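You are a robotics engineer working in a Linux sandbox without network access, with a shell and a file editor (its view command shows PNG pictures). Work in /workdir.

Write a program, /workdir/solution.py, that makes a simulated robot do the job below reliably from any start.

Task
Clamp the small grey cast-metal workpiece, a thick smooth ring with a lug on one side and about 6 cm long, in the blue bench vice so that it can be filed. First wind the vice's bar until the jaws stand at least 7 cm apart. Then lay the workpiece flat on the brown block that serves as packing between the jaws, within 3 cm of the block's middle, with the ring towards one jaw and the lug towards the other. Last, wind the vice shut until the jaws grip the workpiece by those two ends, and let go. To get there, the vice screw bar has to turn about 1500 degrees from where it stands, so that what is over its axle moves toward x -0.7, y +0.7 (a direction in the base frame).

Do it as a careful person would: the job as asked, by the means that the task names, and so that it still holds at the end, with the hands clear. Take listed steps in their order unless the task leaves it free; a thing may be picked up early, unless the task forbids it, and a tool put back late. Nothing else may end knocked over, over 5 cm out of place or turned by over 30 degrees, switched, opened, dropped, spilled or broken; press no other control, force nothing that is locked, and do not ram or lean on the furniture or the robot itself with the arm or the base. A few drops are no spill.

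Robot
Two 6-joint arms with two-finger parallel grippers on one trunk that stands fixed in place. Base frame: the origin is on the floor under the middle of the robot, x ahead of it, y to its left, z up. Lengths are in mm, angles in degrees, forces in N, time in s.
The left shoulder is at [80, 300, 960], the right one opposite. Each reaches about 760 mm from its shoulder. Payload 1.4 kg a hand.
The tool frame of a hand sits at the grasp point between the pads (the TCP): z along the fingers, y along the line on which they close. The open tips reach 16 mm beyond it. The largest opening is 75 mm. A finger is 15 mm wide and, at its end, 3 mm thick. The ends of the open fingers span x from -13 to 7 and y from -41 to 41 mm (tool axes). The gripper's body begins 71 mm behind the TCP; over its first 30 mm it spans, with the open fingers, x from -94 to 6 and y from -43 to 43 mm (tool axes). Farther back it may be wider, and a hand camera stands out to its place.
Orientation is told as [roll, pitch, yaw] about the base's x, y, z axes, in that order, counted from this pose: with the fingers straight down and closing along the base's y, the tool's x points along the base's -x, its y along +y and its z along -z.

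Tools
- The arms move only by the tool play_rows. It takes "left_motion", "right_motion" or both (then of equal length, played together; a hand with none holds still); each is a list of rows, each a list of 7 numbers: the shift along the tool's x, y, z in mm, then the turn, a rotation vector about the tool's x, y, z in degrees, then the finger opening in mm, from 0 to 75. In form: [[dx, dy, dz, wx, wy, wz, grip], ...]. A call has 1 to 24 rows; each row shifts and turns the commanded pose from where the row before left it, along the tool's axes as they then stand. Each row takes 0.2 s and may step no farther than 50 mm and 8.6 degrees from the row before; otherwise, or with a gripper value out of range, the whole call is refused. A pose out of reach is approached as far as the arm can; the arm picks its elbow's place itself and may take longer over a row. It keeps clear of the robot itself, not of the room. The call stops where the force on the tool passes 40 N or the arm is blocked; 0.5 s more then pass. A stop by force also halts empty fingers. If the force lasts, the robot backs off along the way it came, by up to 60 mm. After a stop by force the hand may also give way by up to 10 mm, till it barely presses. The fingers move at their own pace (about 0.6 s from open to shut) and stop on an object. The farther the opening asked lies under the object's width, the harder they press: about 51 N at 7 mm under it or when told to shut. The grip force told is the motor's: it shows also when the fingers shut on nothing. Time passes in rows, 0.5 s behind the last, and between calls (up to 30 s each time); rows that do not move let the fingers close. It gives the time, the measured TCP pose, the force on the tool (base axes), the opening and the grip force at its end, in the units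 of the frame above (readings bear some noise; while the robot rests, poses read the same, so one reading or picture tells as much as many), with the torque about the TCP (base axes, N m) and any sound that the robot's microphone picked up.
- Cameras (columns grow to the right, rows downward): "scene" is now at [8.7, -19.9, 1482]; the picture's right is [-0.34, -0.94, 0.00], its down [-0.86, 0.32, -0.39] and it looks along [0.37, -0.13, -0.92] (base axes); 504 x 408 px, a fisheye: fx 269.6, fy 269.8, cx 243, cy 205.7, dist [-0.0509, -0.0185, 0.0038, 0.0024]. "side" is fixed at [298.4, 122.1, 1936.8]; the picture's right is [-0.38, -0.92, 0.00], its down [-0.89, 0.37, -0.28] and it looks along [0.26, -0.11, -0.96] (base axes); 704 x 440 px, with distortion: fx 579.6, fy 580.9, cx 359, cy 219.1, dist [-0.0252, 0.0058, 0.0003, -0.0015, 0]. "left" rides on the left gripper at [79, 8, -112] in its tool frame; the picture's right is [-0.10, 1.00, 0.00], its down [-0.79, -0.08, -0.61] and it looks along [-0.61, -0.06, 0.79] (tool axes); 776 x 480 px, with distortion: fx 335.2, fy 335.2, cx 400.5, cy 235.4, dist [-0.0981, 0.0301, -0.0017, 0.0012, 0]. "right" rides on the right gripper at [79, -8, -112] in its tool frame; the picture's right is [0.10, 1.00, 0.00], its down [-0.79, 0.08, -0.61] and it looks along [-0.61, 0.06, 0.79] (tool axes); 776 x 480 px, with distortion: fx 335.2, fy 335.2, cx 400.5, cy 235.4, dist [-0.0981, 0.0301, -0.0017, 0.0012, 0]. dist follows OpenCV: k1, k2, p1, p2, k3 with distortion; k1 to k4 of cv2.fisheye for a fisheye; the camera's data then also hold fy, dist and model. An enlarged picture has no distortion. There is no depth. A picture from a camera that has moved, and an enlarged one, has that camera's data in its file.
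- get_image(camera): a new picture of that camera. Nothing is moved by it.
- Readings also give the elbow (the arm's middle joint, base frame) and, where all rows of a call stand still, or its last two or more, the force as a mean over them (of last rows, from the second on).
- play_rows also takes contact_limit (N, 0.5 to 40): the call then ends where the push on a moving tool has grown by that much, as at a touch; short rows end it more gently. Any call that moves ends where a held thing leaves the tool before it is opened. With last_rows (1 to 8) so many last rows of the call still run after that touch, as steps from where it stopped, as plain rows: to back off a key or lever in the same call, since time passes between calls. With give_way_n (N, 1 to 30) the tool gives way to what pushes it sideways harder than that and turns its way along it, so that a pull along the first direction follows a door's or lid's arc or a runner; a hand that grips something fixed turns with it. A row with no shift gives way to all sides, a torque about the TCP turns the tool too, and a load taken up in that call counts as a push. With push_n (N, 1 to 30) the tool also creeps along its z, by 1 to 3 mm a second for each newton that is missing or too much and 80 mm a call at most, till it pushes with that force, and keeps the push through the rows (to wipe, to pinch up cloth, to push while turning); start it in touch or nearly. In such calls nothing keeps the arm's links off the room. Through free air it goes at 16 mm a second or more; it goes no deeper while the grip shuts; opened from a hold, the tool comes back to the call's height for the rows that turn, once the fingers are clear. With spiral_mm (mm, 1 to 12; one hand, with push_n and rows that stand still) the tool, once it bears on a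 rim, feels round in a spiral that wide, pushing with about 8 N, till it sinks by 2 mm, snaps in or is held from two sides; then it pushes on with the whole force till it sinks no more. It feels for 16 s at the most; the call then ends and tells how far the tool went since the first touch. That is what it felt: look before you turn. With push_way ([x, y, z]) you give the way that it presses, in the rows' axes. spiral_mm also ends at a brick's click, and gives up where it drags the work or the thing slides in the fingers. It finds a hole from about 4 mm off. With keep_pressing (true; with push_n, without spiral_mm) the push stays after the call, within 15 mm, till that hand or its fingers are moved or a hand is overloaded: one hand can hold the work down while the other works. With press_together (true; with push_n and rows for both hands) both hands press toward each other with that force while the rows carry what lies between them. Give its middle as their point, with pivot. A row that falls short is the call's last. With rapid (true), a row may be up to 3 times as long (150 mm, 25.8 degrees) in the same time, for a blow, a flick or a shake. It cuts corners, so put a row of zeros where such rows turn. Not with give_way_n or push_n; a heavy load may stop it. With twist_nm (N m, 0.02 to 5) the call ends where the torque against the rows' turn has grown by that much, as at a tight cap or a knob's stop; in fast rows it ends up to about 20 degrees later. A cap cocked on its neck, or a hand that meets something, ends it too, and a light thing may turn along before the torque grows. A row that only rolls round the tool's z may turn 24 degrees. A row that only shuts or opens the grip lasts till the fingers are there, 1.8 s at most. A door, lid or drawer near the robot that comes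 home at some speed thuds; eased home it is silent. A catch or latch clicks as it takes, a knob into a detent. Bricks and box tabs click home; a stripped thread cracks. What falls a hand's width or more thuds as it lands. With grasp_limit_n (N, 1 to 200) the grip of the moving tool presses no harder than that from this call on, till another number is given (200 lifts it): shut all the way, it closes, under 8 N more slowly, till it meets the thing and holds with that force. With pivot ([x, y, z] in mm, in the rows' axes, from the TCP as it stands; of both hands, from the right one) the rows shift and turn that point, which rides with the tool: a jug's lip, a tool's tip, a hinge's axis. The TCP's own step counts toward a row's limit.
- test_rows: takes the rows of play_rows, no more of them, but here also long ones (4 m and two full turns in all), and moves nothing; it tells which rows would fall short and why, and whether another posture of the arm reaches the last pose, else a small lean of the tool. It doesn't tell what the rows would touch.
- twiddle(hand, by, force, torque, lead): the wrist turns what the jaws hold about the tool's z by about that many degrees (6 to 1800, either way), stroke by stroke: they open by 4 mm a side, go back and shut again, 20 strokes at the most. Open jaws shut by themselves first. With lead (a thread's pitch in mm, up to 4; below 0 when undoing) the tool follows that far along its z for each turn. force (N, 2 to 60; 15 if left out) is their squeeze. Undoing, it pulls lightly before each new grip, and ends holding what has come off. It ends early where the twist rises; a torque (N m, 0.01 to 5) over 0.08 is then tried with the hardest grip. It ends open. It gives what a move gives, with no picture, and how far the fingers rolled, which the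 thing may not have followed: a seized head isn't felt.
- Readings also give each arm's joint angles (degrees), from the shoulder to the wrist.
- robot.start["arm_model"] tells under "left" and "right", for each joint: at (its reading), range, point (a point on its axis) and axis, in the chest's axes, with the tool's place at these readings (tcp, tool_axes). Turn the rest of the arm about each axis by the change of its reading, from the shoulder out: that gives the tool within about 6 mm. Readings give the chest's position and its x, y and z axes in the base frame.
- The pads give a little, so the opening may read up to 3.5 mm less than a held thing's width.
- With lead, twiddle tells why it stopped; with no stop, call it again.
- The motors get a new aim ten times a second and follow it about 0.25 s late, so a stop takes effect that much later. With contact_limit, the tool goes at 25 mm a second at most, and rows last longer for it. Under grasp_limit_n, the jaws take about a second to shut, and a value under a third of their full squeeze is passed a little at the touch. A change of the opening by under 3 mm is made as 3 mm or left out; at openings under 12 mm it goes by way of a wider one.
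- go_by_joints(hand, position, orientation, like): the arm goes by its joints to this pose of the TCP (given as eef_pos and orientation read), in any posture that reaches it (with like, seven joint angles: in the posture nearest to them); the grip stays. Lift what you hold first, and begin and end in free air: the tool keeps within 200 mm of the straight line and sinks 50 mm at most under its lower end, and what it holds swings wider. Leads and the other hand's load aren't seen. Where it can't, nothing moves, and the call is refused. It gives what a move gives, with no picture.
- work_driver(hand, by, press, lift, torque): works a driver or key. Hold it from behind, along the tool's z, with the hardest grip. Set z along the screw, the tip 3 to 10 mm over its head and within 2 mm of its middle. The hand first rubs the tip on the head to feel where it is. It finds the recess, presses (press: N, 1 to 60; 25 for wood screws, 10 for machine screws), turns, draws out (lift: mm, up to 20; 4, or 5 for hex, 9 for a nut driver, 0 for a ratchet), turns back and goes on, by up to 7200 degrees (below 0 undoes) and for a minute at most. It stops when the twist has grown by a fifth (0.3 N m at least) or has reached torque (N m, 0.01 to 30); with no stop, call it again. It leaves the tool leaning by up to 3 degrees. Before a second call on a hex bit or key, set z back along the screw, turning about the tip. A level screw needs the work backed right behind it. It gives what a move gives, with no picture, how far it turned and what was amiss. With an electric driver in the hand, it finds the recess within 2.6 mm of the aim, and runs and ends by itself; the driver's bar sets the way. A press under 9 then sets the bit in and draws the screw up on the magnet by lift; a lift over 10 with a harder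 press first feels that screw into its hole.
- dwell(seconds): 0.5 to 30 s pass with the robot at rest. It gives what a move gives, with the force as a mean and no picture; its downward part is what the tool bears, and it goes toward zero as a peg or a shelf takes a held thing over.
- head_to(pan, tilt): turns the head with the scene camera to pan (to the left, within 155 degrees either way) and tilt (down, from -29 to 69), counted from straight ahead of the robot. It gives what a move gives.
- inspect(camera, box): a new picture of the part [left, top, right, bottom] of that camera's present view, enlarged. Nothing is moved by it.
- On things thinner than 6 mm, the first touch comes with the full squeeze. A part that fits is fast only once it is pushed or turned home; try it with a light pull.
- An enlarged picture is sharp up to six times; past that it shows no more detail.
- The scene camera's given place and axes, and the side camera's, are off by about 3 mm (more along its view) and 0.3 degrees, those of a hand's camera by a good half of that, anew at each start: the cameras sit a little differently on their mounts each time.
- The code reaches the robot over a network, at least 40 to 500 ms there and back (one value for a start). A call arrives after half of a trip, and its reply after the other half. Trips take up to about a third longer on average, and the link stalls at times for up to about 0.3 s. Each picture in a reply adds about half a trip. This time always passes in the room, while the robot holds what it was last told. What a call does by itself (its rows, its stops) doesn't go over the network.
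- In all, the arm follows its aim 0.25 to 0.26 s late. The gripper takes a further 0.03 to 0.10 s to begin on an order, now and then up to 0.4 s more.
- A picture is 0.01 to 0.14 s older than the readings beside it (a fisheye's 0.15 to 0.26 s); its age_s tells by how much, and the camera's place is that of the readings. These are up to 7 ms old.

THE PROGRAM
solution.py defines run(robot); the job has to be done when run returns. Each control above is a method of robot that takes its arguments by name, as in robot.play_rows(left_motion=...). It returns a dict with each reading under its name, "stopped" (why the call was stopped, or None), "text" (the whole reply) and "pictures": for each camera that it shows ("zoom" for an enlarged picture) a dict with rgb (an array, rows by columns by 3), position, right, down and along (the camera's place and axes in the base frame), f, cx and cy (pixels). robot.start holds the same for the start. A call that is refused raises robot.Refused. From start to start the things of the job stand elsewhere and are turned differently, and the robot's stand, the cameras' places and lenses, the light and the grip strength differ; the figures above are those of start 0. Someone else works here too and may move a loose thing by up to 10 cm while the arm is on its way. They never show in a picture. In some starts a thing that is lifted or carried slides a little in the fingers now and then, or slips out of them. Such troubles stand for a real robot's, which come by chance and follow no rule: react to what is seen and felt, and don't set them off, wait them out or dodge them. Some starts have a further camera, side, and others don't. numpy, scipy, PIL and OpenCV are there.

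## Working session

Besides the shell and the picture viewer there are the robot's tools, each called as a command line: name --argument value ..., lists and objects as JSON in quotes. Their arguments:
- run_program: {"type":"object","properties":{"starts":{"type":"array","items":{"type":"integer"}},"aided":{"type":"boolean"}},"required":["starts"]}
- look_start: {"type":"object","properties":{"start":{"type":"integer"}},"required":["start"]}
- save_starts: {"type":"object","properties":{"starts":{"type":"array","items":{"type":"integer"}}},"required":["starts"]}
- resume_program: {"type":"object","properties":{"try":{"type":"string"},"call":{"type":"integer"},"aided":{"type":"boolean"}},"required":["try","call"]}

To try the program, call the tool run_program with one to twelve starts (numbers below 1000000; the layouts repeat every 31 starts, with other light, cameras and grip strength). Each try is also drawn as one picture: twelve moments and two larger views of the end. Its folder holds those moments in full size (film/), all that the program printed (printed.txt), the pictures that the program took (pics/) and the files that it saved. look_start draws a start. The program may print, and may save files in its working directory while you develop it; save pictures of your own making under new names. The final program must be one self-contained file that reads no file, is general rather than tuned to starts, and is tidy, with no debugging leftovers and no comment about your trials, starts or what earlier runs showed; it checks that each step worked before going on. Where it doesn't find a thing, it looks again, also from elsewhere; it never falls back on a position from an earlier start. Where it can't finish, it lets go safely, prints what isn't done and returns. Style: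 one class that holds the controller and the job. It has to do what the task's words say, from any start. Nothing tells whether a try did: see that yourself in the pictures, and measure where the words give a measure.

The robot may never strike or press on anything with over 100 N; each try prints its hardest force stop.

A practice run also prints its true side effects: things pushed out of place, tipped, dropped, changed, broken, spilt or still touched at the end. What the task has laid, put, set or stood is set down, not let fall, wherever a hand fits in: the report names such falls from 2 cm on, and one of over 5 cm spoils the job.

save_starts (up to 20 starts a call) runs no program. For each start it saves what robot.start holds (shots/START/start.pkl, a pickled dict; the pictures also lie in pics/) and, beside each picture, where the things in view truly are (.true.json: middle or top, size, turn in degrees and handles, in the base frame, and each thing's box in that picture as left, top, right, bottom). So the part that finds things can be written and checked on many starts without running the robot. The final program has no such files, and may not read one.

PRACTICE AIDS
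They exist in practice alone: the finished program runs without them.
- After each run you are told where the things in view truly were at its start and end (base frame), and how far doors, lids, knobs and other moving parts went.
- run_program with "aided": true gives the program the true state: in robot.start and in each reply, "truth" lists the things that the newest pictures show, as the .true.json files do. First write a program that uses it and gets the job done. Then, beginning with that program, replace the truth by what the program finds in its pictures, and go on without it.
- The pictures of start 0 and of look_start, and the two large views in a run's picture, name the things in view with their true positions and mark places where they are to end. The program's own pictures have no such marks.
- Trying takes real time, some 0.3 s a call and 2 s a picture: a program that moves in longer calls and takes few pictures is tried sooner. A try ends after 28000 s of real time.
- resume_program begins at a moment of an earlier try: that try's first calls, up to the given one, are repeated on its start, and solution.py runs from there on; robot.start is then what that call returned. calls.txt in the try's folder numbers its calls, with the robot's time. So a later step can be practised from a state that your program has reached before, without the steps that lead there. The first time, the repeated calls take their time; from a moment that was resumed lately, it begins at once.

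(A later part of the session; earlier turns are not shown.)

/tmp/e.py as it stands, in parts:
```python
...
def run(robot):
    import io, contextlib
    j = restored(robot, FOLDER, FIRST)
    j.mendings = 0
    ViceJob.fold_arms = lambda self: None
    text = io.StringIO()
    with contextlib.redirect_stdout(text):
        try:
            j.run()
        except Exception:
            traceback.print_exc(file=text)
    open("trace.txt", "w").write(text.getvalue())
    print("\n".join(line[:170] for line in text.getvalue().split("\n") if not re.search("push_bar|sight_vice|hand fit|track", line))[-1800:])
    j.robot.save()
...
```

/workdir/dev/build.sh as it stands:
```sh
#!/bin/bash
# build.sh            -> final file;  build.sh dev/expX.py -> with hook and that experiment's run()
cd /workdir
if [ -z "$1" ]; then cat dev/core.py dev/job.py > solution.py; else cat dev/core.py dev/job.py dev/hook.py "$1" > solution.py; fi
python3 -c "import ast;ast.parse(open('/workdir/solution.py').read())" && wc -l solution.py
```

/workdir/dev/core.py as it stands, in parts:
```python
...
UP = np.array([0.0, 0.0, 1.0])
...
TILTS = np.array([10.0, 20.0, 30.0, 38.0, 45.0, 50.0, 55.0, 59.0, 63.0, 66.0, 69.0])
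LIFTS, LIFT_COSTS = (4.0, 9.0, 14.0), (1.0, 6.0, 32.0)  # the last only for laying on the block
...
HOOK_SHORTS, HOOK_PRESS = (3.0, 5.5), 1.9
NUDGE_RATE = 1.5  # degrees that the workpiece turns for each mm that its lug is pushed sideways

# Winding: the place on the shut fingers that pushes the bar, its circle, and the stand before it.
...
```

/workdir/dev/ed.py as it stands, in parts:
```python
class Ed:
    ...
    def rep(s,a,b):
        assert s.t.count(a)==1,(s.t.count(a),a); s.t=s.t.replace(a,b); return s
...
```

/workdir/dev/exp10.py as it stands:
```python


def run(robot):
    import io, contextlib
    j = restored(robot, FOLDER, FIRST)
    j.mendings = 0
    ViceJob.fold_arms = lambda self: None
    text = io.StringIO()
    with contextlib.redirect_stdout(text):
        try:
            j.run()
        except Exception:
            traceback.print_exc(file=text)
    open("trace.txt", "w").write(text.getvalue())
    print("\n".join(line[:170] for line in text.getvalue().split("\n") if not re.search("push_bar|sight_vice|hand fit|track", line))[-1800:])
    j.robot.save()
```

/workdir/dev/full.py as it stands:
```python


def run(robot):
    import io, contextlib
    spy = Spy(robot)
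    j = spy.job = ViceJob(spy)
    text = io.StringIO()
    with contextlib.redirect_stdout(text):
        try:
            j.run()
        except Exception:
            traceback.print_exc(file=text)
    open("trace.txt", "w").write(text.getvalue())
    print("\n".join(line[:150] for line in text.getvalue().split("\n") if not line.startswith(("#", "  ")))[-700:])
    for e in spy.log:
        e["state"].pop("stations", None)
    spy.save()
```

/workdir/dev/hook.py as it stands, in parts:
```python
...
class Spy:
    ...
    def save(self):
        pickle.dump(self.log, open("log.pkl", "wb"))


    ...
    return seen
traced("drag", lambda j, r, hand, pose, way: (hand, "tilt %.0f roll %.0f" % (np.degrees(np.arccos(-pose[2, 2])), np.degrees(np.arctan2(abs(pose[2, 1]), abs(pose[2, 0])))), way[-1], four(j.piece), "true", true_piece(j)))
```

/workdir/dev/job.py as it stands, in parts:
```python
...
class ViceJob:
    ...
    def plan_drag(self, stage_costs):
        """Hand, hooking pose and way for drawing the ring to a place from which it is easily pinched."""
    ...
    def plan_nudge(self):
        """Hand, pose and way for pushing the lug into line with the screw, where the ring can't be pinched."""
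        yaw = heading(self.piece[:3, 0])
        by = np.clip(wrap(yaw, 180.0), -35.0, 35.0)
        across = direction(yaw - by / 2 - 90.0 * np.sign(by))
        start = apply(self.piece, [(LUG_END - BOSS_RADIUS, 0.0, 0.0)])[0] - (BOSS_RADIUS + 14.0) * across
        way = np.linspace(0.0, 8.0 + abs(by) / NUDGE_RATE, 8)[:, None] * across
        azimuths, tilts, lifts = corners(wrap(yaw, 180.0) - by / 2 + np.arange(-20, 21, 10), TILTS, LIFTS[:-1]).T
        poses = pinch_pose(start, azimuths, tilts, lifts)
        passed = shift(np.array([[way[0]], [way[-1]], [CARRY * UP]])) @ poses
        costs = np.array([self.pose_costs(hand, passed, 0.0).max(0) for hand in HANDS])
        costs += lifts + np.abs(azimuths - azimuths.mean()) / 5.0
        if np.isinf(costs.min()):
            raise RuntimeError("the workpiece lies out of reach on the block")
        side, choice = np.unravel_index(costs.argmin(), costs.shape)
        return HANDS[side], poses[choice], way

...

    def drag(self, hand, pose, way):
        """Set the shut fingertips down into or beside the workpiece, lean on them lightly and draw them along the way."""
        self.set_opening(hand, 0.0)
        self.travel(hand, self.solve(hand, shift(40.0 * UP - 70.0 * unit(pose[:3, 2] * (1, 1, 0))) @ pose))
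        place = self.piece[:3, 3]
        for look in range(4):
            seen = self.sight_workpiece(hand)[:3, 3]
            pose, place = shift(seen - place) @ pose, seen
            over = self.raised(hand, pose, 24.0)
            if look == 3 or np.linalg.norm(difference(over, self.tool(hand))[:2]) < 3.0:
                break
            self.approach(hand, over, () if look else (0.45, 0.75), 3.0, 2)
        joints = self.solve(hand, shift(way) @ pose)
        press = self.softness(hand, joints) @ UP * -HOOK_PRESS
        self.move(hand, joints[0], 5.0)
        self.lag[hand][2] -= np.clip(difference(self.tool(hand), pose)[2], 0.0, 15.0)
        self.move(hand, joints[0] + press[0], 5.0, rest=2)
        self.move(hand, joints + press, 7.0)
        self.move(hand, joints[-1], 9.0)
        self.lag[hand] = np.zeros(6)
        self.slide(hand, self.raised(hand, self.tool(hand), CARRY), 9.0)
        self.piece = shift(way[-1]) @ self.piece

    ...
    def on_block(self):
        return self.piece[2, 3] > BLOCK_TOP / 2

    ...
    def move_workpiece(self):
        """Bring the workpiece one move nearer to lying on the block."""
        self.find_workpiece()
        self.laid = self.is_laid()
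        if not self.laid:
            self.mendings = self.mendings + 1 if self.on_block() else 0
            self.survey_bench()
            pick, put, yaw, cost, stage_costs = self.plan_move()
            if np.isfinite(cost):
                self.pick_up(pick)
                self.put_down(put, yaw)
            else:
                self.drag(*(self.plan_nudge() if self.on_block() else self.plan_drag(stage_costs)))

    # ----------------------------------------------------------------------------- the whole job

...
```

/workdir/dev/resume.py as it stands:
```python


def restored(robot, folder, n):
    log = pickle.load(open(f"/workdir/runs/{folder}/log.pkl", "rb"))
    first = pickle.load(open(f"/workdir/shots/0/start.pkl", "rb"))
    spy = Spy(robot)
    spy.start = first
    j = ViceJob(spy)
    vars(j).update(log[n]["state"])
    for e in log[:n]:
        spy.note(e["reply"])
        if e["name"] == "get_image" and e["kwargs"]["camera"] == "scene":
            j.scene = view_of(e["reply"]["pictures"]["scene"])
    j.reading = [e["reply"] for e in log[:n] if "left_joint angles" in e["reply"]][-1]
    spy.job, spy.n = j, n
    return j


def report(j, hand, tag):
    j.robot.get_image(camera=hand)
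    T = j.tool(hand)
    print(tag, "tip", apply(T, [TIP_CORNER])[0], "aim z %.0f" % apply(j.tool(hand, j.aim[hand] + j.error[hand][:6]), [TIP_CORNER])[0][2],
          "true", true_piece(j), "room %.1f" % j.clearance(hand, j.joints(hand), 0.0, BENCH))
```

View /workdir/runs/031_start204/film.png

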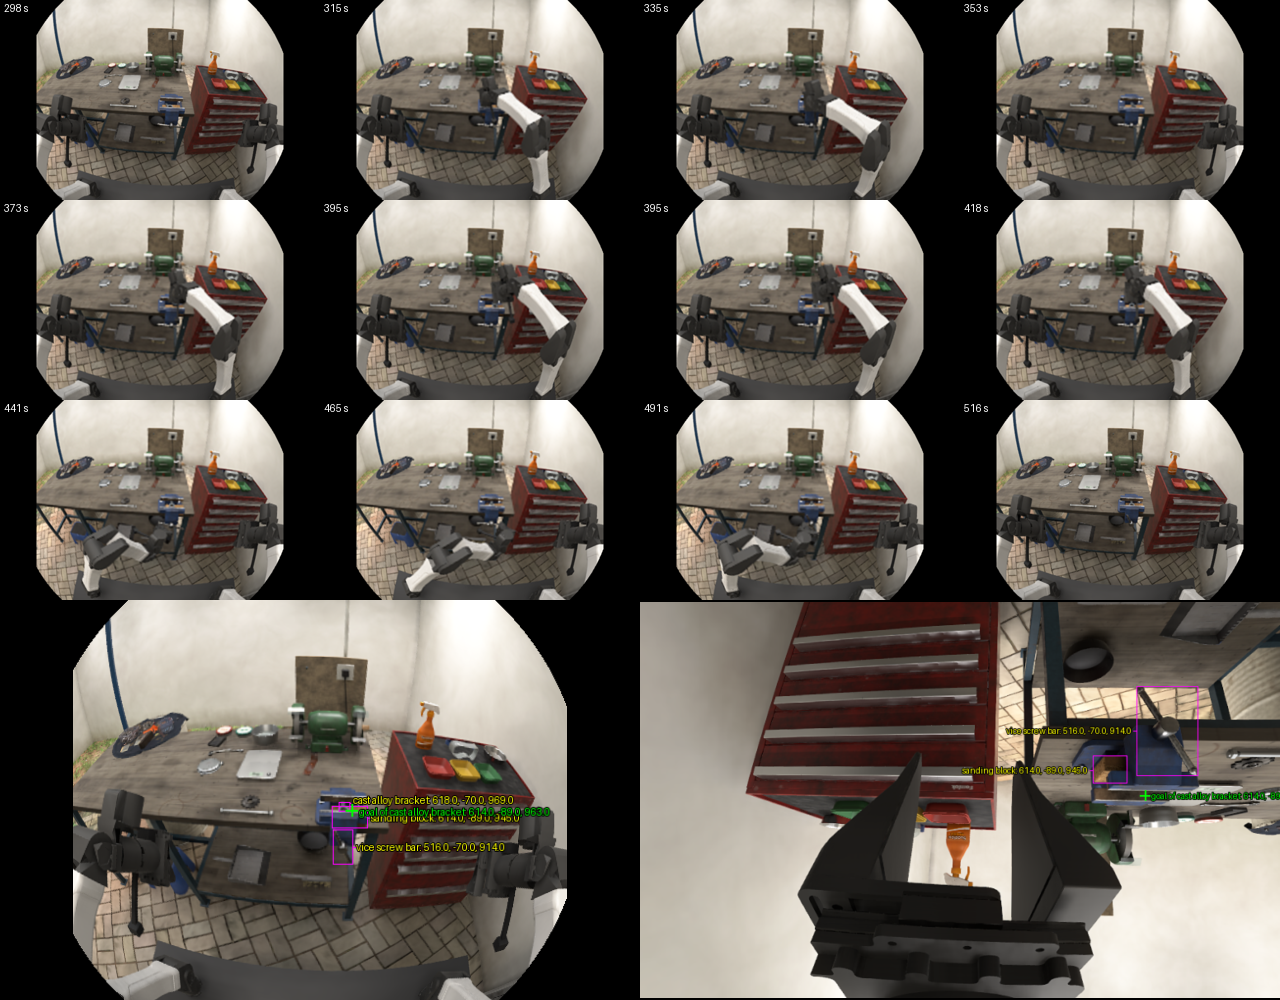

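```bash
cd /workdir/dev; cat > /tmp/e4.py <<'E'
from ed import Ed
e=Ed('job.py')
e.rep('''    def drag(self, hand, pose, way):
        """Set the shut fingertips down into or beside the workpiece, lean on them lightly and draw them along the way."""''',
'''    def drag(self, hand, pose, way, force):
        """Set the shut fingertips down in or beside the workpiece, lean on them with this force and draw them along."""''')
e.rep("@ UP * -HOOK_PRESS","@ UP * -force")
e.rep('''            else:
                self.drag(*(self.plan_nudge() if self.on_block() else self.plan_drag(stage_costs)))
''','''            elif self.on_block():
                self.drag(*self.plan_nudge(), 0.0)
            else:
                self.drag(*self.plan_drag(stage_costs), HOOK_PRESS)
''')
e.rep("np.arange(-20, 21, 10), TILTS, LIFTS[:-1]).T","np.arange(-20, 21, 10), TILTS, NUDGE_LIFTS).T")
e.rep("        costs += lifts + np.abs(azimuths - azimuths.mean()) / 5.0","        costs += lifts + tilts / 10.0 + np.abs(azimuths - azimuths.mean()) / 5.0")
e.save()
c=Ed('core.py')
c.rep('''NUDGE_RATE = 1.5  # degrees that the workpiece turns for each mm that its lug is pushed sideways
''','''
# Nudging the lug sideways: the fingertips' heights over the block, and the degrees that the workpiece turns a mm.
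NUDGE_LIFTS, NUDGE_RATE = (5.0, 8.0), 1.5
''')
c.save()
h=Ed('hook.py')
h.rep('lambda j, r, hand, pose, way: (hand','lambda j, r, hand, pose, way, force: (hand')
h.save()
E
PYTHONPATH=. python3 /tmp/e4.py && sed -i 's/re.search("push_bar|sight_vice|hand fit|track", line)/re.search("push_bar|sight_|hand fit|track|approach|pick_up", line)/' exp10.py && (cat resume.py exp10.py; echo 'FOLDER, FIRST = "027_start204", 181') > /tmp/e.py && ./build.sh /tmp/e.py
```

```text
1712 solution.py
```

resume_program --try "027_start204" --call 181 --aided true

```text
start 204: the program ran to its end; ended at 494 s after 118 calls; force stops 0; side effects: none; picture: runs/032_start204/film.png
truly, at the start (base frame, mm): vice screw bar middle [525.0, -70.0, 914.0], turned to 3000.0 degrees (shut 0.0, open 200.0); cast alloy bracket middle [751.0, 131.0, 877.0], turned -178.0 degrees; sanding block middle [622.0, -70.0, 945.0], turned -90.0 degrees; front wheel axle middle [680.0, 259.0, 878.0], turned 0.0 degrees; axle nut middle [680.0, 167.0, 878.0], turned 0.0 degrees; vice jaw middle [600.0, -70.0, 938.0], slid to 50.0 (shut 0.0, open 80.0); greasy drive sprocket middle [740.0, 260.0, 873.0], turned -90.0 degrees
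truly, at the end (base frame, mm): vice screw bar middle [516.0, -70.0, 914.0], turned to 3533.1 degrees (shut 0.0, open 200.0); cast alloy bracket middle [618.0, -66.0, 969.0], turned -180.0 degrees; sanding block middle [613.0, -72.0, 945.0], turned -90.0 degrees
truly, parts that move: vice screw bar turns from 0 (shut) to 200 (open) degrees: 3000 at the start, 3000 to 4490.7 on the way, 3533.1 at the end; vice jaw slides from 0 (shut) to 80 (open) mm: 50 at the start, 50 to 74.8 on the way, 58.9 at the end; kitchen scale tare button slides from 0 (shut) to 2 (open) mm: -0 at the start, -0 to -0 on the way, -0 at the end
#182 t=298 find_workpiece: [-56.7, 11. , 92. , 35.6, 0. ], true, [-56. , 11.3, 92. , 35. , 18. , 0. ]
#183 t=298 plan_move: inf, l [-56.7 11. 92. ] az36 t10 l4, l [-48.4 0. 92. ] az0 t10 l4, 0.0
#199 t=325 drag: right, tilt 50 roll 0, [ 9.7, -29.8, -0. ], [-47. , -18.7, 92. , 35.6, 0. ], true, [-54.4, 7.9, 92. , 18. , 18. , 0. ]
#201 t=328 find_workpiece: [-55.2, 7. , 92. , 19. , 0. ], true, [-54.4, 7.9, 92. , 18. , 18. , 0. ]
#202 t=328 plan_move: 105.0, r [-55.2 7. 92. ] az-1 t45 l9, r [-48.4 -14. 92. ] az-10 t50 l14, 10.0
#220 t=360 put_down: [-48.2, -14.5, 92. , 9.9, 0. ], true, [-51.7, -9.9, 92. , 11. , 18. , 0. ]
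#222 t=363 find_workpiece: [-52.3, -10.3, 92. , 11.4, 0. ], true, [-51.7, -9.9, 92. , 11. , 18. , 0. ]
#223 t=363 plan_move: 67.0, r [-52.3 -10.3 92. ] az1 t45 l9, r [-48.4 0. 92. ] az-10 t50 l14, 0.0
#240 t=394 put_down: [-46.9, 0.2, 92. , -0.1, 0. ], true, [-46.8, 2.7, 92. , 2. , 18. , 0. ]
#242 t=396 find_workpiece: [-47.3, 2.5, 92. , 3. , 0. ], true, [-46.8, 2.7, 92. , 2. , 18. , 0. ]
#278 t=460 measure_vice: 61.4, 31.5, [3540.5, 59.0]
#299 t=493 measure_vice: 61.2, 24.0, [3533.1, 58.9]
The workpiece is clamped in the vice.
```

```bash
cd /workdir/dev; ./build.sh /workdir/dev/full.py; cat > t_sum.py <<'E'
import glob,re,sys
for f in sorted(glob.glob('/workdir/runs/%s_*/trace.txt'%sys.argv[1]),key=lambda f:int(f.split('start')[1].split('/')[0])):
    s=int(f.split('start')[1].split('/')[0]);out=[]
    num=lambda s:[float(x) for x in re.findall(r'-?\d+\.\d*',s)]
    for l in open(f):
        if 'find_workpiece' in l:
            v=num(l.split('find_workpiece:')[1]);out.append('%s(%.0f,%.0f,%.0f)'%('B' if v[2]>50 else '',v[0],v[1],v[3]))
        elif 'put_down' in l: out.append('put')
        elif ' drag:' in l: out.append('drag')
        elif 'measure_vice' in l:
            v=num(l.split('measure_vice:')[1]);out.append('g%.1f/%.0f'%(v[0],v[1]))
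        elif not l.startswith(('#','  ')): out.append('['+l.strip().split(': ')[-1][:50]+']')
        elif 'STOP' in l: out.append(l.strip()[:60])
    print(s,'L%d'%(s%31),' '.join(out))
E
```

```text
1689 solution.py
```

run_program --starts '[400,401,402,403,404,405,406,407,408,409,410,411]'

```text
start 400: the program ran to its end; ended at 581 s after 256 calls; force stops 0; side effects: sanding block on the floor; sanding block was pushed out of place; sanding block was dropped, not set down; picture: runs/033_start400/film.png
truly, at the start (base frame, mm): vice screw bar middle [392.0, 4.0, 914.0], turned to 3000.0 degrees (shut 0.0, open 200.0); cast alloy bracket middle [684.0, -92.0, 877.0], turned 180.0 degrees; sanding block middle [461.0, -65.0, 945.0], turned -135.0 degrees; red sorting tray middle [354.0, -523.0, 978.0], turned -135.0 degrees; vice jaw middle [445.0, -49.0, 938.0], slid to 50.0 (shut 0.0, open 80.0); yellow sorting tray middle [258.0, -619.0, 978.0], turned -131.0 degrees; axle nut middle [670.0, 62.0, 878.0], turned -45.0 degrees; front wheel axle middle [735.0, 127.0, 878.0], turned -45.0 degrees; degreaser spray bottle middle [502.0, -658.0, 1072.0], turned -135.0 degrees; rusty exhaust hanger middle [799.0, -233.0, 885.0], turned -60.0 degrees; top tool cabinet drawer middle [203.0, -670.0, 863.0], slid to 0.0 (shut 0.0, open 375.0); greasy drive sprocket middle [778.0, 85.0, 873.0], turned -135.0 degrees; bench grinder switch middle [831.0, -364.0, 896.0], turned to -7.0 degrees (shut -7.0, open 7.0); second tool cabinet drawer middle [203.0, -670.0, 755.0], slid to 0.0 (shut 0.0, open 375.0); degreaser spray bottle trigger middle [524.0, -636.0, 1140.0], turned to -0.0 degrees (shut 0.0, open 20.0)
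truly, at the end (base frame, mm): vice screw bar middle [375.0, 21.0, 914.0], turned to 4486.3 degrees (shut 0.0, open 200.0); cast alloy bracket middle [462.0, -56.0, 939.0], turned 145.0 degrees; sanding block middle [295.0, -240.0, 15.0], turned 162.0 degrees; red sorting tray middle [354.0, -523.0, 978.0], turned -135.0 degrees; yellow sorting tray middle [258.0, -619.0, 978.0], turned -131.0 degrees; vice jaw middle [428.0, -32.0, 938.0], slid to 74.8 (shut 0.0, open 80.0); degreaser spray bottle trigger middle [524.0, -636.0, 1140.0], turned to -0.0 degrees (shut 0.0, open 20.0); degreaser spray bottle middle [502.0, -658.0, 1072.0], turned -135.0 degrees; top tool cabinet drawer middle [203.0, -670.0, 863.0], slid to 0.0 (shut 0.0, open 375.0); green sorting tray middle [163.0, -714.0, 978.0], turned -127.0 degrees
truly, parts that move: vice screw bar turns from 0 (shut) to 200 (open) degrees: 3000 at the start, 3000 to 4486.6 on the way, 4486.3 at the end; vice jaw slides from 0 (shut) to 80 (open) mm: 50 at the start, 50 to 74.8 on the way, 74.8 at the end; top tool cabinet drawer slides from 0 (shut) to 375 (open) mm: 0 at the start, 0 to 0 on the way, 0 at the end; bench grinder switch turns from -7 (shut) to 7 (open) degrees: -7 at the start, -7 to -7 on the way, -7 at the end; second tool cabinet drawer slides from 0 (shut) to 375 (open) mm: 0 at the start, 0 to 0 on the way, 0 at the end; degreaser spray bottle trigger turns from 0 (shut) to 20 (open) degrees: -0 at the start, -0 to -0 on the way, -0 at the end; kitchen scale tare button slides from 0 (shut) to 2 (open) mm: -0 at the start, -0 to -0 on the way, -0 at the end; bench grinder wheels turns from 0 (shut) to 180 (open) degrees: 0 at the start, 0 to 0 on the way, 0 at the end
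Trouble while laying the workpiece on the block: stopped in row 5 (left hand): the arm was blocked; the commanded pose is now the measured one
Trouble while laying the workpiece on the block: the workpiece was not found
Trouble while laying the workpiece on the block: the workpiece is not where it was seen
Trouble while laying the workpiece on the block: the workpiece was not found
Trouble while laying the workpiece on the block: the workpiece was not found
Trouble while laying the workpiece on the block: the workpiece was not found
Trouble while laying the workpiece on the block: the workpiece is not where it was seen
Not done: laying the workpiece on the block, and what comes after it.

start 401: the program ran to its end; ended at 296 s after 159 calls; force stops 0; side effects: none; picture: runs/033_start401/film.png
truly, at the start (base frame, mm): vice screw bar middle [475.0, -70.0, 914.0], turned to 3000.0 degrees (shut 0.0, open 200.0); cast alloy bracket middle [763.0, 177.0, 877.0], turned 172.0 degrees; sanding block middle [572.0, -70.0, 945.0], turned -90.0 degrees; front wheel axle middle [630.0, 259.0, 878.0], turned 0.0 degrees; axle nut middle [630.0, 167.0, 878.0], turned 0.0 degrees; vice jaw middle [550.0, -70.0, 938.0], slid to 50.0 (shut 0.0, open 80.0); greasy drive sprocket middle [690.0, 260.0, 873.0], turned -90.0 degrees
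truly, at the end (base frame, mm): vice screw bar middle [466.0, -70.0, 914.0], turned to 3532.9 degrees (shut 0.0, open 200.0); cast alloy bracket middle [568.0, -76.0, 969.0], turned -180.0 degrees; sanding block middle [563.0, -70.0, 945.0], turned -90.0 degrees; front wheel axle middle [630.0, 259.0, 878.0], turned 0.0 degrees; axle nut middle [630.0, 167.0, 878.0], turned 0.0 degrees; vice jaw middle [541.0, -70.0, 938.0], slid to 58.9 (shut 0.0, open 80.0)
truly, parts that move: vice screw bar turns from 0 (shut) to 200 (open) degrees: 3000 at the start, 3000 to 4483.2 on the way, 3532.9 at the end; vice jaw slides from 0 (shut) to 80 (open) mm: 50 at the start, 50 to 74.7 on the way, 58.9 at the end; kitchen scale tare button slides from 0 (shut) to 2 (open) mm: -0 at the start, -0 to -0 on the way, -0 at the end; bench grinder switch turns from -7 (shut) to 7 (open) degrees: -7 at the start, -7 to -7 on the way, -7 at the end; bench grinder wheels turns from 0 (shut) to 180 (open) degrees: 0 at the start, 0 to 0 on the way, 0 at the end
The workpiece is clamped in the vice.

start 402: the program ran to its end; ended at 265 s after 141 calls; force stops 0; side effects: none; picture: runs/033_start402/film.png
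truly, at the start (base frame, mm): vice screw bar middle [475.0, -170.0, 914.0], turned to 3000.0 degrees (shut 0.0, open 200.0); cast alloy bracket middle [674.0, -27.0, 877.0], turned -93.0 degrees; sanding block middle [572.0, -170.0, 945.0], turned -90.0 degrees; vice jaw middle [550.0, -170.0, 938.0], slid to 50.0 (shut 0.0, open 80.0); front wheel axle middle [630.0, 159.0, 878.0], turned 0.0 degrees; greasy drive sprocket middle [690.0, 160.0, 873.0], turned -90.0 degrees; axle nut middle [630.0, 67.0, 878.0], turned 0.0 degrees
truly, at the end (base frame, mm): vice screw bar middle [466.0, -170.0, 914.0], turned to 3532.8 degrees (shut 0.0, open 200.0); cast alloy bracket middle [569.0, -169.0, 969.0], turned 0.0 degrees; sanding block middle [563.0, -170.0, 945.0], turned -90.0 degrees; front wheel axle middle [630.0, 159.0, 878.0], turned 0.0 degrees
truly, parts that move: vice screw bar turns from 0 (shut) to 200 (open) degrees: 3000 at the start, 3000 to 4489.5 on the way, 3532.8 at the end; vice jaw slides from 0 (shut) to 80 (open) mm: 50 at the start, 50 to 74.8 on the way, 58.9 at the end; kitchen scale tare button slides from 0 (shut) to 2 (open) mm: -0 at the start, -0 to -0 on the way, -0 at the end; bench grinder switch turns from -7 (shut) to 7 (open) degrees: -7 at the start, -7 to -7 on the way, -7 at the end
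The workpiece is clamped in the vice.

start 403: the program ran to its end; ended at 217 s after 144 calls; force stops 0; side effects: none; picture: runs/033_start403/film.png
truly, at the start (base frame, mm): vice screw bar middle [562.0, -32.0, 914.0], turned to 3000.0 degrees (shut 0.0, open 200.0); cast alloy bracket middle [704.0, 238.0, 877.0], turned 139.0 degrees; sanding block middle [631.0, 37.0, 945.0], turned -45.0 degrees; front wheel axle middle [439.0, 310.0, 878.0], turned 45.0 degrees; greasy drive sprocket middle [481.0, 354.0, 873.0], turned -45.0 degrees; axle nut middle [504.0, 245.0, 878.0], turned 45.0 degrees; kitchen scale tare button middle [622.0, 431.0, 887.0], slid to -0.0 (shut 0.0, open 2.0); vice jaw middle [615.0, 21.0, 938.0], slid to 50.0 (shut 0.0, open 80.0); kitchen scale middle [643.0, 530.0, 877.0], turned -45.0 degrees; round engine cover middle [466.0, 697.0, 877.0], turned -25.0 degrees
truly, at the end (base frame, mm): vice screw bar middle [556.0, -38.0, 914.0], turned to 3533.6 degrees (shut 0.0, open 200.0); cast alloy bracket middle [619.0, 44.0, 969.0], turned 45.0 degrees; sanding block middle [624.0, 31.0, 945.0], turned -45.0 degrees; front wheel axle middle [439.0, 310.0, 878.0], turned 45.0 degrees; greasy drive sprocket middle [481.0, 354.0, 873.0], turned -45.0 degrees; axle nut middle [504.0, 245.0, 878.0], turned 45.0 degrees; kitchen scale tare button middle [622.0, 431.0, 887.0], slid to -0.0 (shut 0.0, open 2.0); round engine cover middle [466.0, 697.0, 877.0], turned -25.0 degrees
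truly, parts that move: vice screw bar turns from 0 (shut) to 200 (open) degrees: 3000 at the start, 3000 to 4489.3 on the way, 3533.6 at the end; kitchen scale tare button slides from 0 (shut) to 2 (open) mm: -0 at the start, -0 to -0 on the way, -0 at the end; vice jaw slides from 0 (shut) to 80 (open) mm: 50 at the start, 50 to 74.8 on the way, 58.9 at the end; bench grinder switch turns from -7 (shut) to 7 (open) degrees: -7 at the start, -7 to -7 on the way, -7 at the end; bench grinder wheels turns from 0 (shut) to 180 (open) degrees: 0 at the start, 0 to 0 on the way, 0 at the end
The workpiece is clamped in the vice.

start 404: the program ran to its end; ended at 239 s after 153 calls; force stops 0; side effects: none; picture: runs/033_start404/film.png
truly, at the start (base frame, mm): vice screw bar middle [425.0, -70.0, 914.0], turned to 3000.0 degrees (shut 0.0, open 200.0); cast alloy bracket middle [577.0, 62.0, 877.0], turned 106.0 degrees; sanding block middle [522.0, -70.0, 945.0], turned -90.0 degrees; front wheel axle middle [580.0, 259.0, 878.0], turned 0.0 degrees; axle nut middle [580.0, 167.0, 878.0], turned 0.0 degrees; greasy drive sprocket middle [640.0, 260.0, 873.0], turned -90.0 degrees; vice jaw middle [500.0, -70.0, 938.0], slid to 50.0 (shut 0.0, open 80.0); kitchen scale tare button middle [794.0, 215.0, 887.0], slid to -0.0 (shut 0.0, open 2.0); red sorting tray middle [770.0, -470.0, 978.0], turned -90.0 degrees
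truly, at the end (base frame, mm): vice screw bar middle [416.0, -70.0, 914.0], turned to 3532.9 degrees (shut 0.0, open 200.0); cast alloy bracket middle [518.0, -58.0, 969.0], turned -180.0 degrees; sanding block middle [513.0, -70.0, 945.0], turned -90.0 degrees; front wheel axle middle [580.0, 259.0, 878.0], turned 0.0 degrees; axle nut middle [580.0, 167.0, 878.0], turned 0.0 degrees; vice jaw middle [491.0, -70.0, 938.0], slid to 58.9 (shut 0.0, open 80.0); greasy drive sprocket middle [640.0, 260.0, 873.0], turned -90.0 degrees
truly, parts that move: vice screw bar turns from 0 (shut) to 200 (open) degrees: 3000 at the start, 3000 to 4484.8 on the way, 3532.9 at the end; vice jaw slides from 0 (shut) to 80 (open) mm: 50 at the start, 50 to 74.7 on the way, 58.9 at the end; kitchen scale tare button slides from 0 (shut) to 2 (open) mm: -0 at the start, -0 to -0 on the way, -0 at the end; bench grinder switch turns from -7 (shut) to 7 (open) degrees: -7 at the start, -7 to -7 on the way, -7 at the end
The workpiece is clamped in the vice.

start 405: the program ran to its end; ended at 236 s after 138 calls; force stops 0; side effects: none; picture: runs/033_start405/film.png
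truly, at the start (base frame, mm): vice screw bar middle [392.0, 4.0, 914.0], turned to 3000.0 degrees (shut 0.0, open 200.0); cast alloy bracket middle [654.0, -133.0, 877.0], turned -100.0 degrees; sanding block middle [461.0, -65.0, 945.0], turned -135.0 degrees; red sorting tray middle [354.0, -523.0, 978.0], turned -135.0 degrees; vice jaw middle [445.0, -49.0, 938.0], slid to 50.0 (shut 0.0, open 80.0); yellow sorting tray middle [258.0, -619.0, 978.0], turned -131.0 degrees; axle nut middle [670.0, 62.0, 878.0], turned -45.0 degrees; front wheel axle middle [735.0, 127.0, 878.0], turned -45.0 degrees; degreaser spray bottle middle [502.0, -658.0, 1072.0], turned -135.0 degrees; rusty exhaust hanger middle [799.0, -233.0, 885.0], turned -60.0 degrees; top tool cabinet drawer middle [203.0, -670.0, 863.0], slid to 0.0 (shut 0.0, open 375.0); bench grinder switch middle [831.0, -364.0, 896.0], turned to -7.0 degrees (shut -7.0, open 7.0); greasy drive sprocket middle [778.0, 85.0, 873.0], turned -135.0 degrees; second tool cabinet drawer middle [203.0, -670.0, 755.0], slid to 0.0 (shut 0.0, open 375.0); degreaser spray bottle trigger middle [524.0, -636.0, 1140.0], turned to -0.0 degrees (shut 0.0, open 20.0)
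truly, at the end (base frame, mm): vice screw bar middle [386.0, 10.0, 914.0], turned to 3532.8 degrees (shut 0.0, open 200.0); cast alloy bracket middle [458.0, -63.0, 969.0], turned -45.0 degrees; sanding block middle [455.0, -59.0, 945.0], turned -135.0 degrees; red sorting tray middle [354.0, -523.0, 978.0], turned -135.0 degrees; vice jaw middle [439.0, -43.0, 938.0], slid to 58.9 (shut 0.0, open 80.0); yellow sorting tray middle [258.0, -619.0, 978.0], turned -131.0 degrees; degreaser spray bottle trigger middle [524.0, -636.0, 1140.0], turned to -0.0 degrees (shut 0.0, open 20.0); degreaser spray bottle middle [502.0, -658.0, 1072.0], turned -135.0 degrees; top tool cabinet drawer middle [203.0, -670.0, 863.0], slid to 0.0 (shut 0.0, open 375.0)
truly, parts that move: vice screw bar turns from 0 (shut) to 200 (open) degrees: 3000 at the start, 3000 to 4493.9 on the way, 3532.8 at the end; vice jaw slides from 0 (shut) to 80 (open) mm: 50 at the start, 50 to 74.9 on the way, 58.9 at the end; top tool cabinet drawer slides from 0 (shut) to 375 (open) mm: 0 at the start, 0 to 0 on the way, 0 at the end; bench grinder switch turns from -7 (shut) to 7 (open) degrees: -7 at the start, -7 to -7 on the way, -7 at the end; second tool cabinet drawer slides from 0 (shut) to 375 (open) mm: 0 at the start, 0 to 0 on the way, 0 at the end; degreaser spray bottle trigger turns from 0 (shut) to 20 (open) degrees: -0 at the start, -0 to -0 on the way, -0 at the end; kitchen scale tare button slides from 0 (shut) to 2 (open) mm: -0 at the start, -0 to -0 on the way, -0 at the end; bench grinder wheels turns from 0 (shut) to 180 (open) degrees: 0 at the start, 0 to 0 on the way, 0 at the end
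The workpiece is clamped in the vice.

start 406: the program ran to its end; ended at 168 s after 113 calls; force stops 0; side effects: none; picture: runs/033_start406/film.png
truly, at the start (base frame, mm): vice screw bar middle [425.0, -120.0, 914.0], turned to 3000.0 degrees (shut 0.0, open 200.0); cast alloy bracket middle [612.0, -1.0, 877.0], turned 167.0 degrees; sanding block middle [522.0, -120.0, 945.0], turned -90.0 degrees; front wheel axle middle [580.0, 209.0, 878.0], turned 0.0 degrees; vice jaw middle [500.0, -120.0, 938.0], slid to 50.0 (shut 0.0, open 80.0); axle nut middle [580.0, 117.0, 878.0], turned 0.0 degrees; greasy drive sprocket middle [640.0, 210.0, 873.0], turned -90.0 degrees; kitchen scale tare button middle [794.0, 165.0, 887.0], slid to -0.0 (shut 0.0, open 2.0); red sorting tray middle [770.0, -520.0, 978.0], turned -90.0 degrees
truly, at the end (base frame, mm): vice screw bar middle [415.0, -120.0, 914.0], turned to 3564.1 degrees (shut 0.0, open 200.0); cast alloy bracket middle [519.0, -119.0, 969.0], turned 174.0 degrees; sanding block middle [512.0, -120.0, 945.0], turned -90.0 degrees; front wheel axle middle [580.0, 209.0, 878.0], turned 0.0 degrees; axle nut middle [580.0, 117.0, 878.0], turned 0.0 degrees; vice jaw middle [490.0, -120.0, 938.0], slid to 59.4 (shut 0.0, open 80.0); greasy drive sprocket middle [640.0, 210.0, 873.0], turned -90.0 degrees
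truly, parts that move: vice screw bar turns from 0 (shut) to 200 (open) degrees: 3000 at the start, 3000 to 4492.4 on the way, 3564.1 at the end; vice jaw slides from 0 (shut) to 80 (open) mm: 50 at the start, 50 to 74.9 on the way, 59.4 at the end; kitchen scale tare button slides from 0 (shut) to 2 (open) mm: -0 at the start, -0 to -0 on the way, -0 at the end; bench grinder switch turns from -7 (shut) to 7 (open) degrees: -7 at the start, -7 to -7 on the way, -7 at the end
The workpiece is clamped in the vice.

start 407: the program ran to its end; ended at 293 s after 188 calls; force stops 0; side effects: none; picture: runs/033_start407/film.png
truly, at the start (base frame, mm): vice screw bar middle [475.0, -70.0, 914.0], turned to 3000.0 degrees (shut 0.0, open 200.0); cast alloy bracket middle [806.0, 86.0, 877.0], turned 48.0 degrees; sanding block middle [572.0, -70.0, 945.0], turned -90.0 degrees; front wheel axle middle [630.0, 259.0, 878.0], turned 0.0 degrees; axle nut middle [630.0, 167.0, 878.0], turned 0.0 degrees; vice jaw middle [550.0, -70.0, 938.0], slid to 50.0 (shut 0.0, open 80.0); greasy drive sprocket middle [690.0, 260.0, 873.0], turned -90.0 degrees
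truly, at the end (base frame, mm): vice screw bar middle [466.0, -70.0, 914.0], turned to 3533.1 degrees (shut 0.0, open 200.0); cast alloy bracket middle [569.0, -72.0, 969.0], turned 0.0 degrees; sanding block middle [563.0, -70.0, 945.0], turned -90.0 degrees; front wheel axle middle [630.0, 259.0, 878.0], turned 0.0 degrees; axle nut middle [630.0, 167.0, 878.0], turned 0.0 degrees; vice jaw middle [541.0, -70.0, 938.0], slid to 58.9 (shut 0.0, open 80.0)
truly, parts that move: vice screw bar turns from 0 (shut) to 200 (open) degrees: 3000 at the start, 3000 to 4484 on the way, 3533.1 at the end; vice jaw slides from 0 (shut) to 80 (open) mm: 50 at the start, 50 to 74.7 on the way, 58.9 at the end; kitchen scale tare button slides from 0 (shut) to 2 (open) mm: -0 at the start, -0 to -0 on the way, -0 at the end; bench grinder switch turns from -7 (shut) to 7 (open) degrees: -7 at the start, -7 to -7 on the way, -7 at the end; bench grinder wheels turns from 0 (shut) to 180 (open) degrees: 0 at the start, 0 to 0 on the way, 0 at the end
Trouble while winding the vice open: the arm would meet the robot's body
The workpiece is clamped in the vice.

start 408: the program ran to its end; ended at 420 s after 242 calls; force stops 0; side effects: none; picture: runs/033_start408/film.png
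truly, at the start (base frame, mm): vice screw bar middle [525.0, -70.0, 914.0], turned to 3000.0 degrees (shut 0.0, open 200.0); cast alloy bracket middle [818.0, 130.0, 877.0], turned 62.0 degrees; sanding block middle [622.0, -70.0, 945.0], turned -90.0 degrees; front wheel axle middle [680.0, 259.0, 878.0], turned 0.0 degrees; axle nut middle [680.0, 167.0, 878.0], turned 0.0 degrees; vice jaw middle [600.0, -70.0, 938.0], slid to 50.0 (shut 0.0, open 80.0); greasy drive sprocket middle [740.0, 260.0, 873.0], turned -90.0 degrees
truly, at the end (base frame, mm): vice screw bar middle [516.0, -70.0, 914.0], turned to 3532.9 degrees (shut 0.0, open 200.0); cast alloy bracket middle [619.0, -56.0, 969.0], turned 0.0 degrees; sanding block middle [613.0, -70.0, 945.0], turned -90.0 degrees
truly, parts that move: vice screw bar turns from 0 (shut) to 200 (open) degrees: 3000 at the start, 3000 to 4484.9 on the way, 3532.9 at the end; vice jaw slides from 0 (shut) to 80 (open) mm: 50 at the start, 50 to 74.7 on the way, 58.9 at the end; kitchen scale tare button slides from 0 (shut) to 2 (open) mm: -0 at the start, -0 to -0 on the way, -0 at the end; bench grinder switch turns from -7 (shut) to 7 (open) degrees: -7 at the start, -7 to -7 on the way, -7 at the end; bench grinder wheels turns from 0 (shut) to 180 (open) degrees: 0 at the start, 0 to 0 on the way, 0 at the end
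The workpiece is clamped in the vice.

start 409: the program ran to its end; ended at 229 s after 138 calls; force stops 0; side effects: none; picture: runs/033_start409/film.png
truly, at the start (base frame, mm): vice screw bar middle [475.0, -120.0, 914.0], turned to 3000.0 degrees (shut 0.0, open 200.0); cast alloy bracket middle [632.0, 50.0, 877.0], turned 88.0 degrees; sanding block middle [572.0, -120.0, 945.0], turned -90.0 degrees; vice jaw middle [550.0, -120.0, 938.0], slid to 50.0 (shut 0.0, open 80.0); front wheel axle middle [630.0, 209.0, 878.0], turned 0.0 degrees; axle nut middle [630.0, 117.0, 878.0], turned 0.0 degrees; greasy drive sprocket middle [690.0, 210.0, 873.0], turned -90.0 degrees
truly, at the end (base frame, mm): vice screw bar middle [466.0, -120.0, 914.0], turned to 3536.7 degrees (shut 0.0, open 200.0); cast alloy bracket middle [568.0, -120.0, 969.0], turned -179.0 degrees; sanding block middle [563.0, -120.0, 945.0], turned -90.0 degrees; front wheel axle middle [630.0, 209.0, 878.0], turned 0.0 degrees; vice jaw middle [541.0, -120.0, 938.0], slid to 58.9 (shut 0.0, open 80.0)
truly, parts that move: vice screw bar turns from 0 (shut) to 200 (open) degrees: 3000 at the start, 3000 to 4487.6 on the way, 3536.7 at the end; vice jaw slides from 0 (shut) to 80 (open) mm: 50 at the start, 50 to 74.8 on the way, 58.9 at the end; kitchen scale tare button slides from 0 (shut) to 2 (open) mm: -0 at the start, -0 to -0 on the way, -0 at the end; bench grinder switch turns from -7 (shut) to 7 (open) degrees: -7 at the start, -7 to -7 on the way, -7 at the end
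The workpiece is clamped in the vice.

start 410: the program ran to its end; ended at 226 s after 150 calls; force stops 0; side effects: none; picture: runs/033_start410/film.png
truly, at the start (base frame, mm): vice screw bar middle [562.0, -32.0, 914.0], turned to 3000.0 degrees (shut 0.0, open 200.0); cast alloy bracket middle [700.0, 226.0, 877.0], turned -124.0 degrees; sanding block middle [631.0, 37.0, 945.0], turned -45.0 degrees; front wheel axle middle [439.0, 310.0, 878.0], turned 45.0 degrees; greasy drive sprocket middle [481.0, 354.0, 873.0], turned -45.0 degrees; axle nut middle [504.0, 245.0, 878.0], turned 45.0 degrees; kitchen scale tare button middle [622.0, 431.0, 887.0], slid to -0.0 (shut 0.0, open 2.0); vice jaw middle [615.0, 21.0, 938.0], slid to 50.0 (shut 0.0, open 80.0); kitchen scale middle [643.0, 530.0, 877.0], turned -45.0 degrees; round engine cover middle [466.0, 697.0, 877.0], turned -25.0 degrees
truly, at the end (base frame, mm): vice screw bar middle [556.0, -38.0, 914.0], turned to 3534.3 degrees (shut 0.0, open 200.0); cast alloy bracket middle [617.0, 45.0, 969.0], turned -135.0 degrees; sanding block middle [625.0, 30.0, 945.0], turned -45.0 degrees; front wheel axle middle [439.0, 310.0, 878.0], turned 45.0 degrees; greasy drive sprocket middle [481.0, 354.0, 873.0], turned -45.0 degrees; axle nut middle [504.0, 245.0, 878.0], turned 45.0 degrees; kitchen scale tare button middle [622.0, 431.0, 887.0], slid to -0.0 (shut 0.0, open 2.0); round engine cover middle [466.0, 697.0, 877.0], turned -25.0 degrees
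truly, parts that move: vice screw bar turns from 0 (shut) to 200 (open) degrees: 3000 at the start, 3000 to 4492 on the way, 3534.3 at the end; kitchen scale tare button slides from 0 (shut) to 2 (open) mm: -0 at the start, -0 to -0 on the way, -0 at the end; vice jaw slides from 0 (shut) to 80 (open) mm: 50 at the start, 50 to 74.9 on the way, 58.9 at the end; bench grinder switch turns from -7 (shut) to 7 (open) degrees: -7 at the start, -7 to -7 on the way, -7 at the end; bench grinder wheels turns from 0 (shut) to 180 (open) degrees: 0 at the start, 0 to 0 on the way, 0 at the end
The workpiece is clamped in the vice.

start 411: the program ran to its end; ended at 260 s after 150 calls; force stops 0; side effects: none; picture: runs/033_start411/film.png
truly, at the start (base frame, mm): vice screw bar middle [475.0, -70.0, 914.0], turned to 3000.0 degrees (shut 0.0, open 200.0); cast alloy bracket middle [703.0, 119.0, 877.0], turned 89.0 degrees; sanding block middle [572.0, -70.0, 945.0], turned -90.0 degrees; front wheel axle middle [630.0, 259.0, 878.0], turned 0.0 degrees; axle nut middle [630.0, 167.0, 878.0], turned 0.0 degrees; vice jaw middle [550.0, -70.0, 938.0], slid to 50.0 (shut 0.0, open 80.0); greasy drive sprocket middle [690.0, 260.0, 873.0], turned -90.0 degrees
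truly, at the end (base frame, mm): vice screw bar middle [466.0, -70.0, 914.0], turned to 3532.7 degrees (shut 0.0, open 200.0); cast alloy bracket middle [568.0, -56.0, 969.0], turned -180.0 degrees; sanding block middle [564.0, -70.0, 945.0], turned -90.0 degrees; front wheel axle middle [630.0, 259.0, 878.0], turned 0.0 degrees; axle nut middle [630.0, 167.0, 878.0], turned 0.0 degrees; vice jaw middle [541.0, -70.0, 938.0], slid to 58.9 (shut 0.0, open 80.0)
truly, parts that move: vice screw bar turns from 0 (shut) to 200 (open) degrees: 3000 at the start, 3000 to 4484.8 on the way, 3532.7 at the end; vice jaw slides from 0 (shut) to 80 (open) mm: 50 at the start, 50 to 74.7 on the way, 58.9 at the end; kitchen scale tare button slides from 0 (shut) to 2 (open) mm: -0 at the start, -0 to -0 on the way, -0 at the end; bench grinder switch turns from -7 (shut) to 7 (open) degrees: -7 at the start, -7 to -7 on the way, -7 at the end
The workpiece is clamped in the vice.
```

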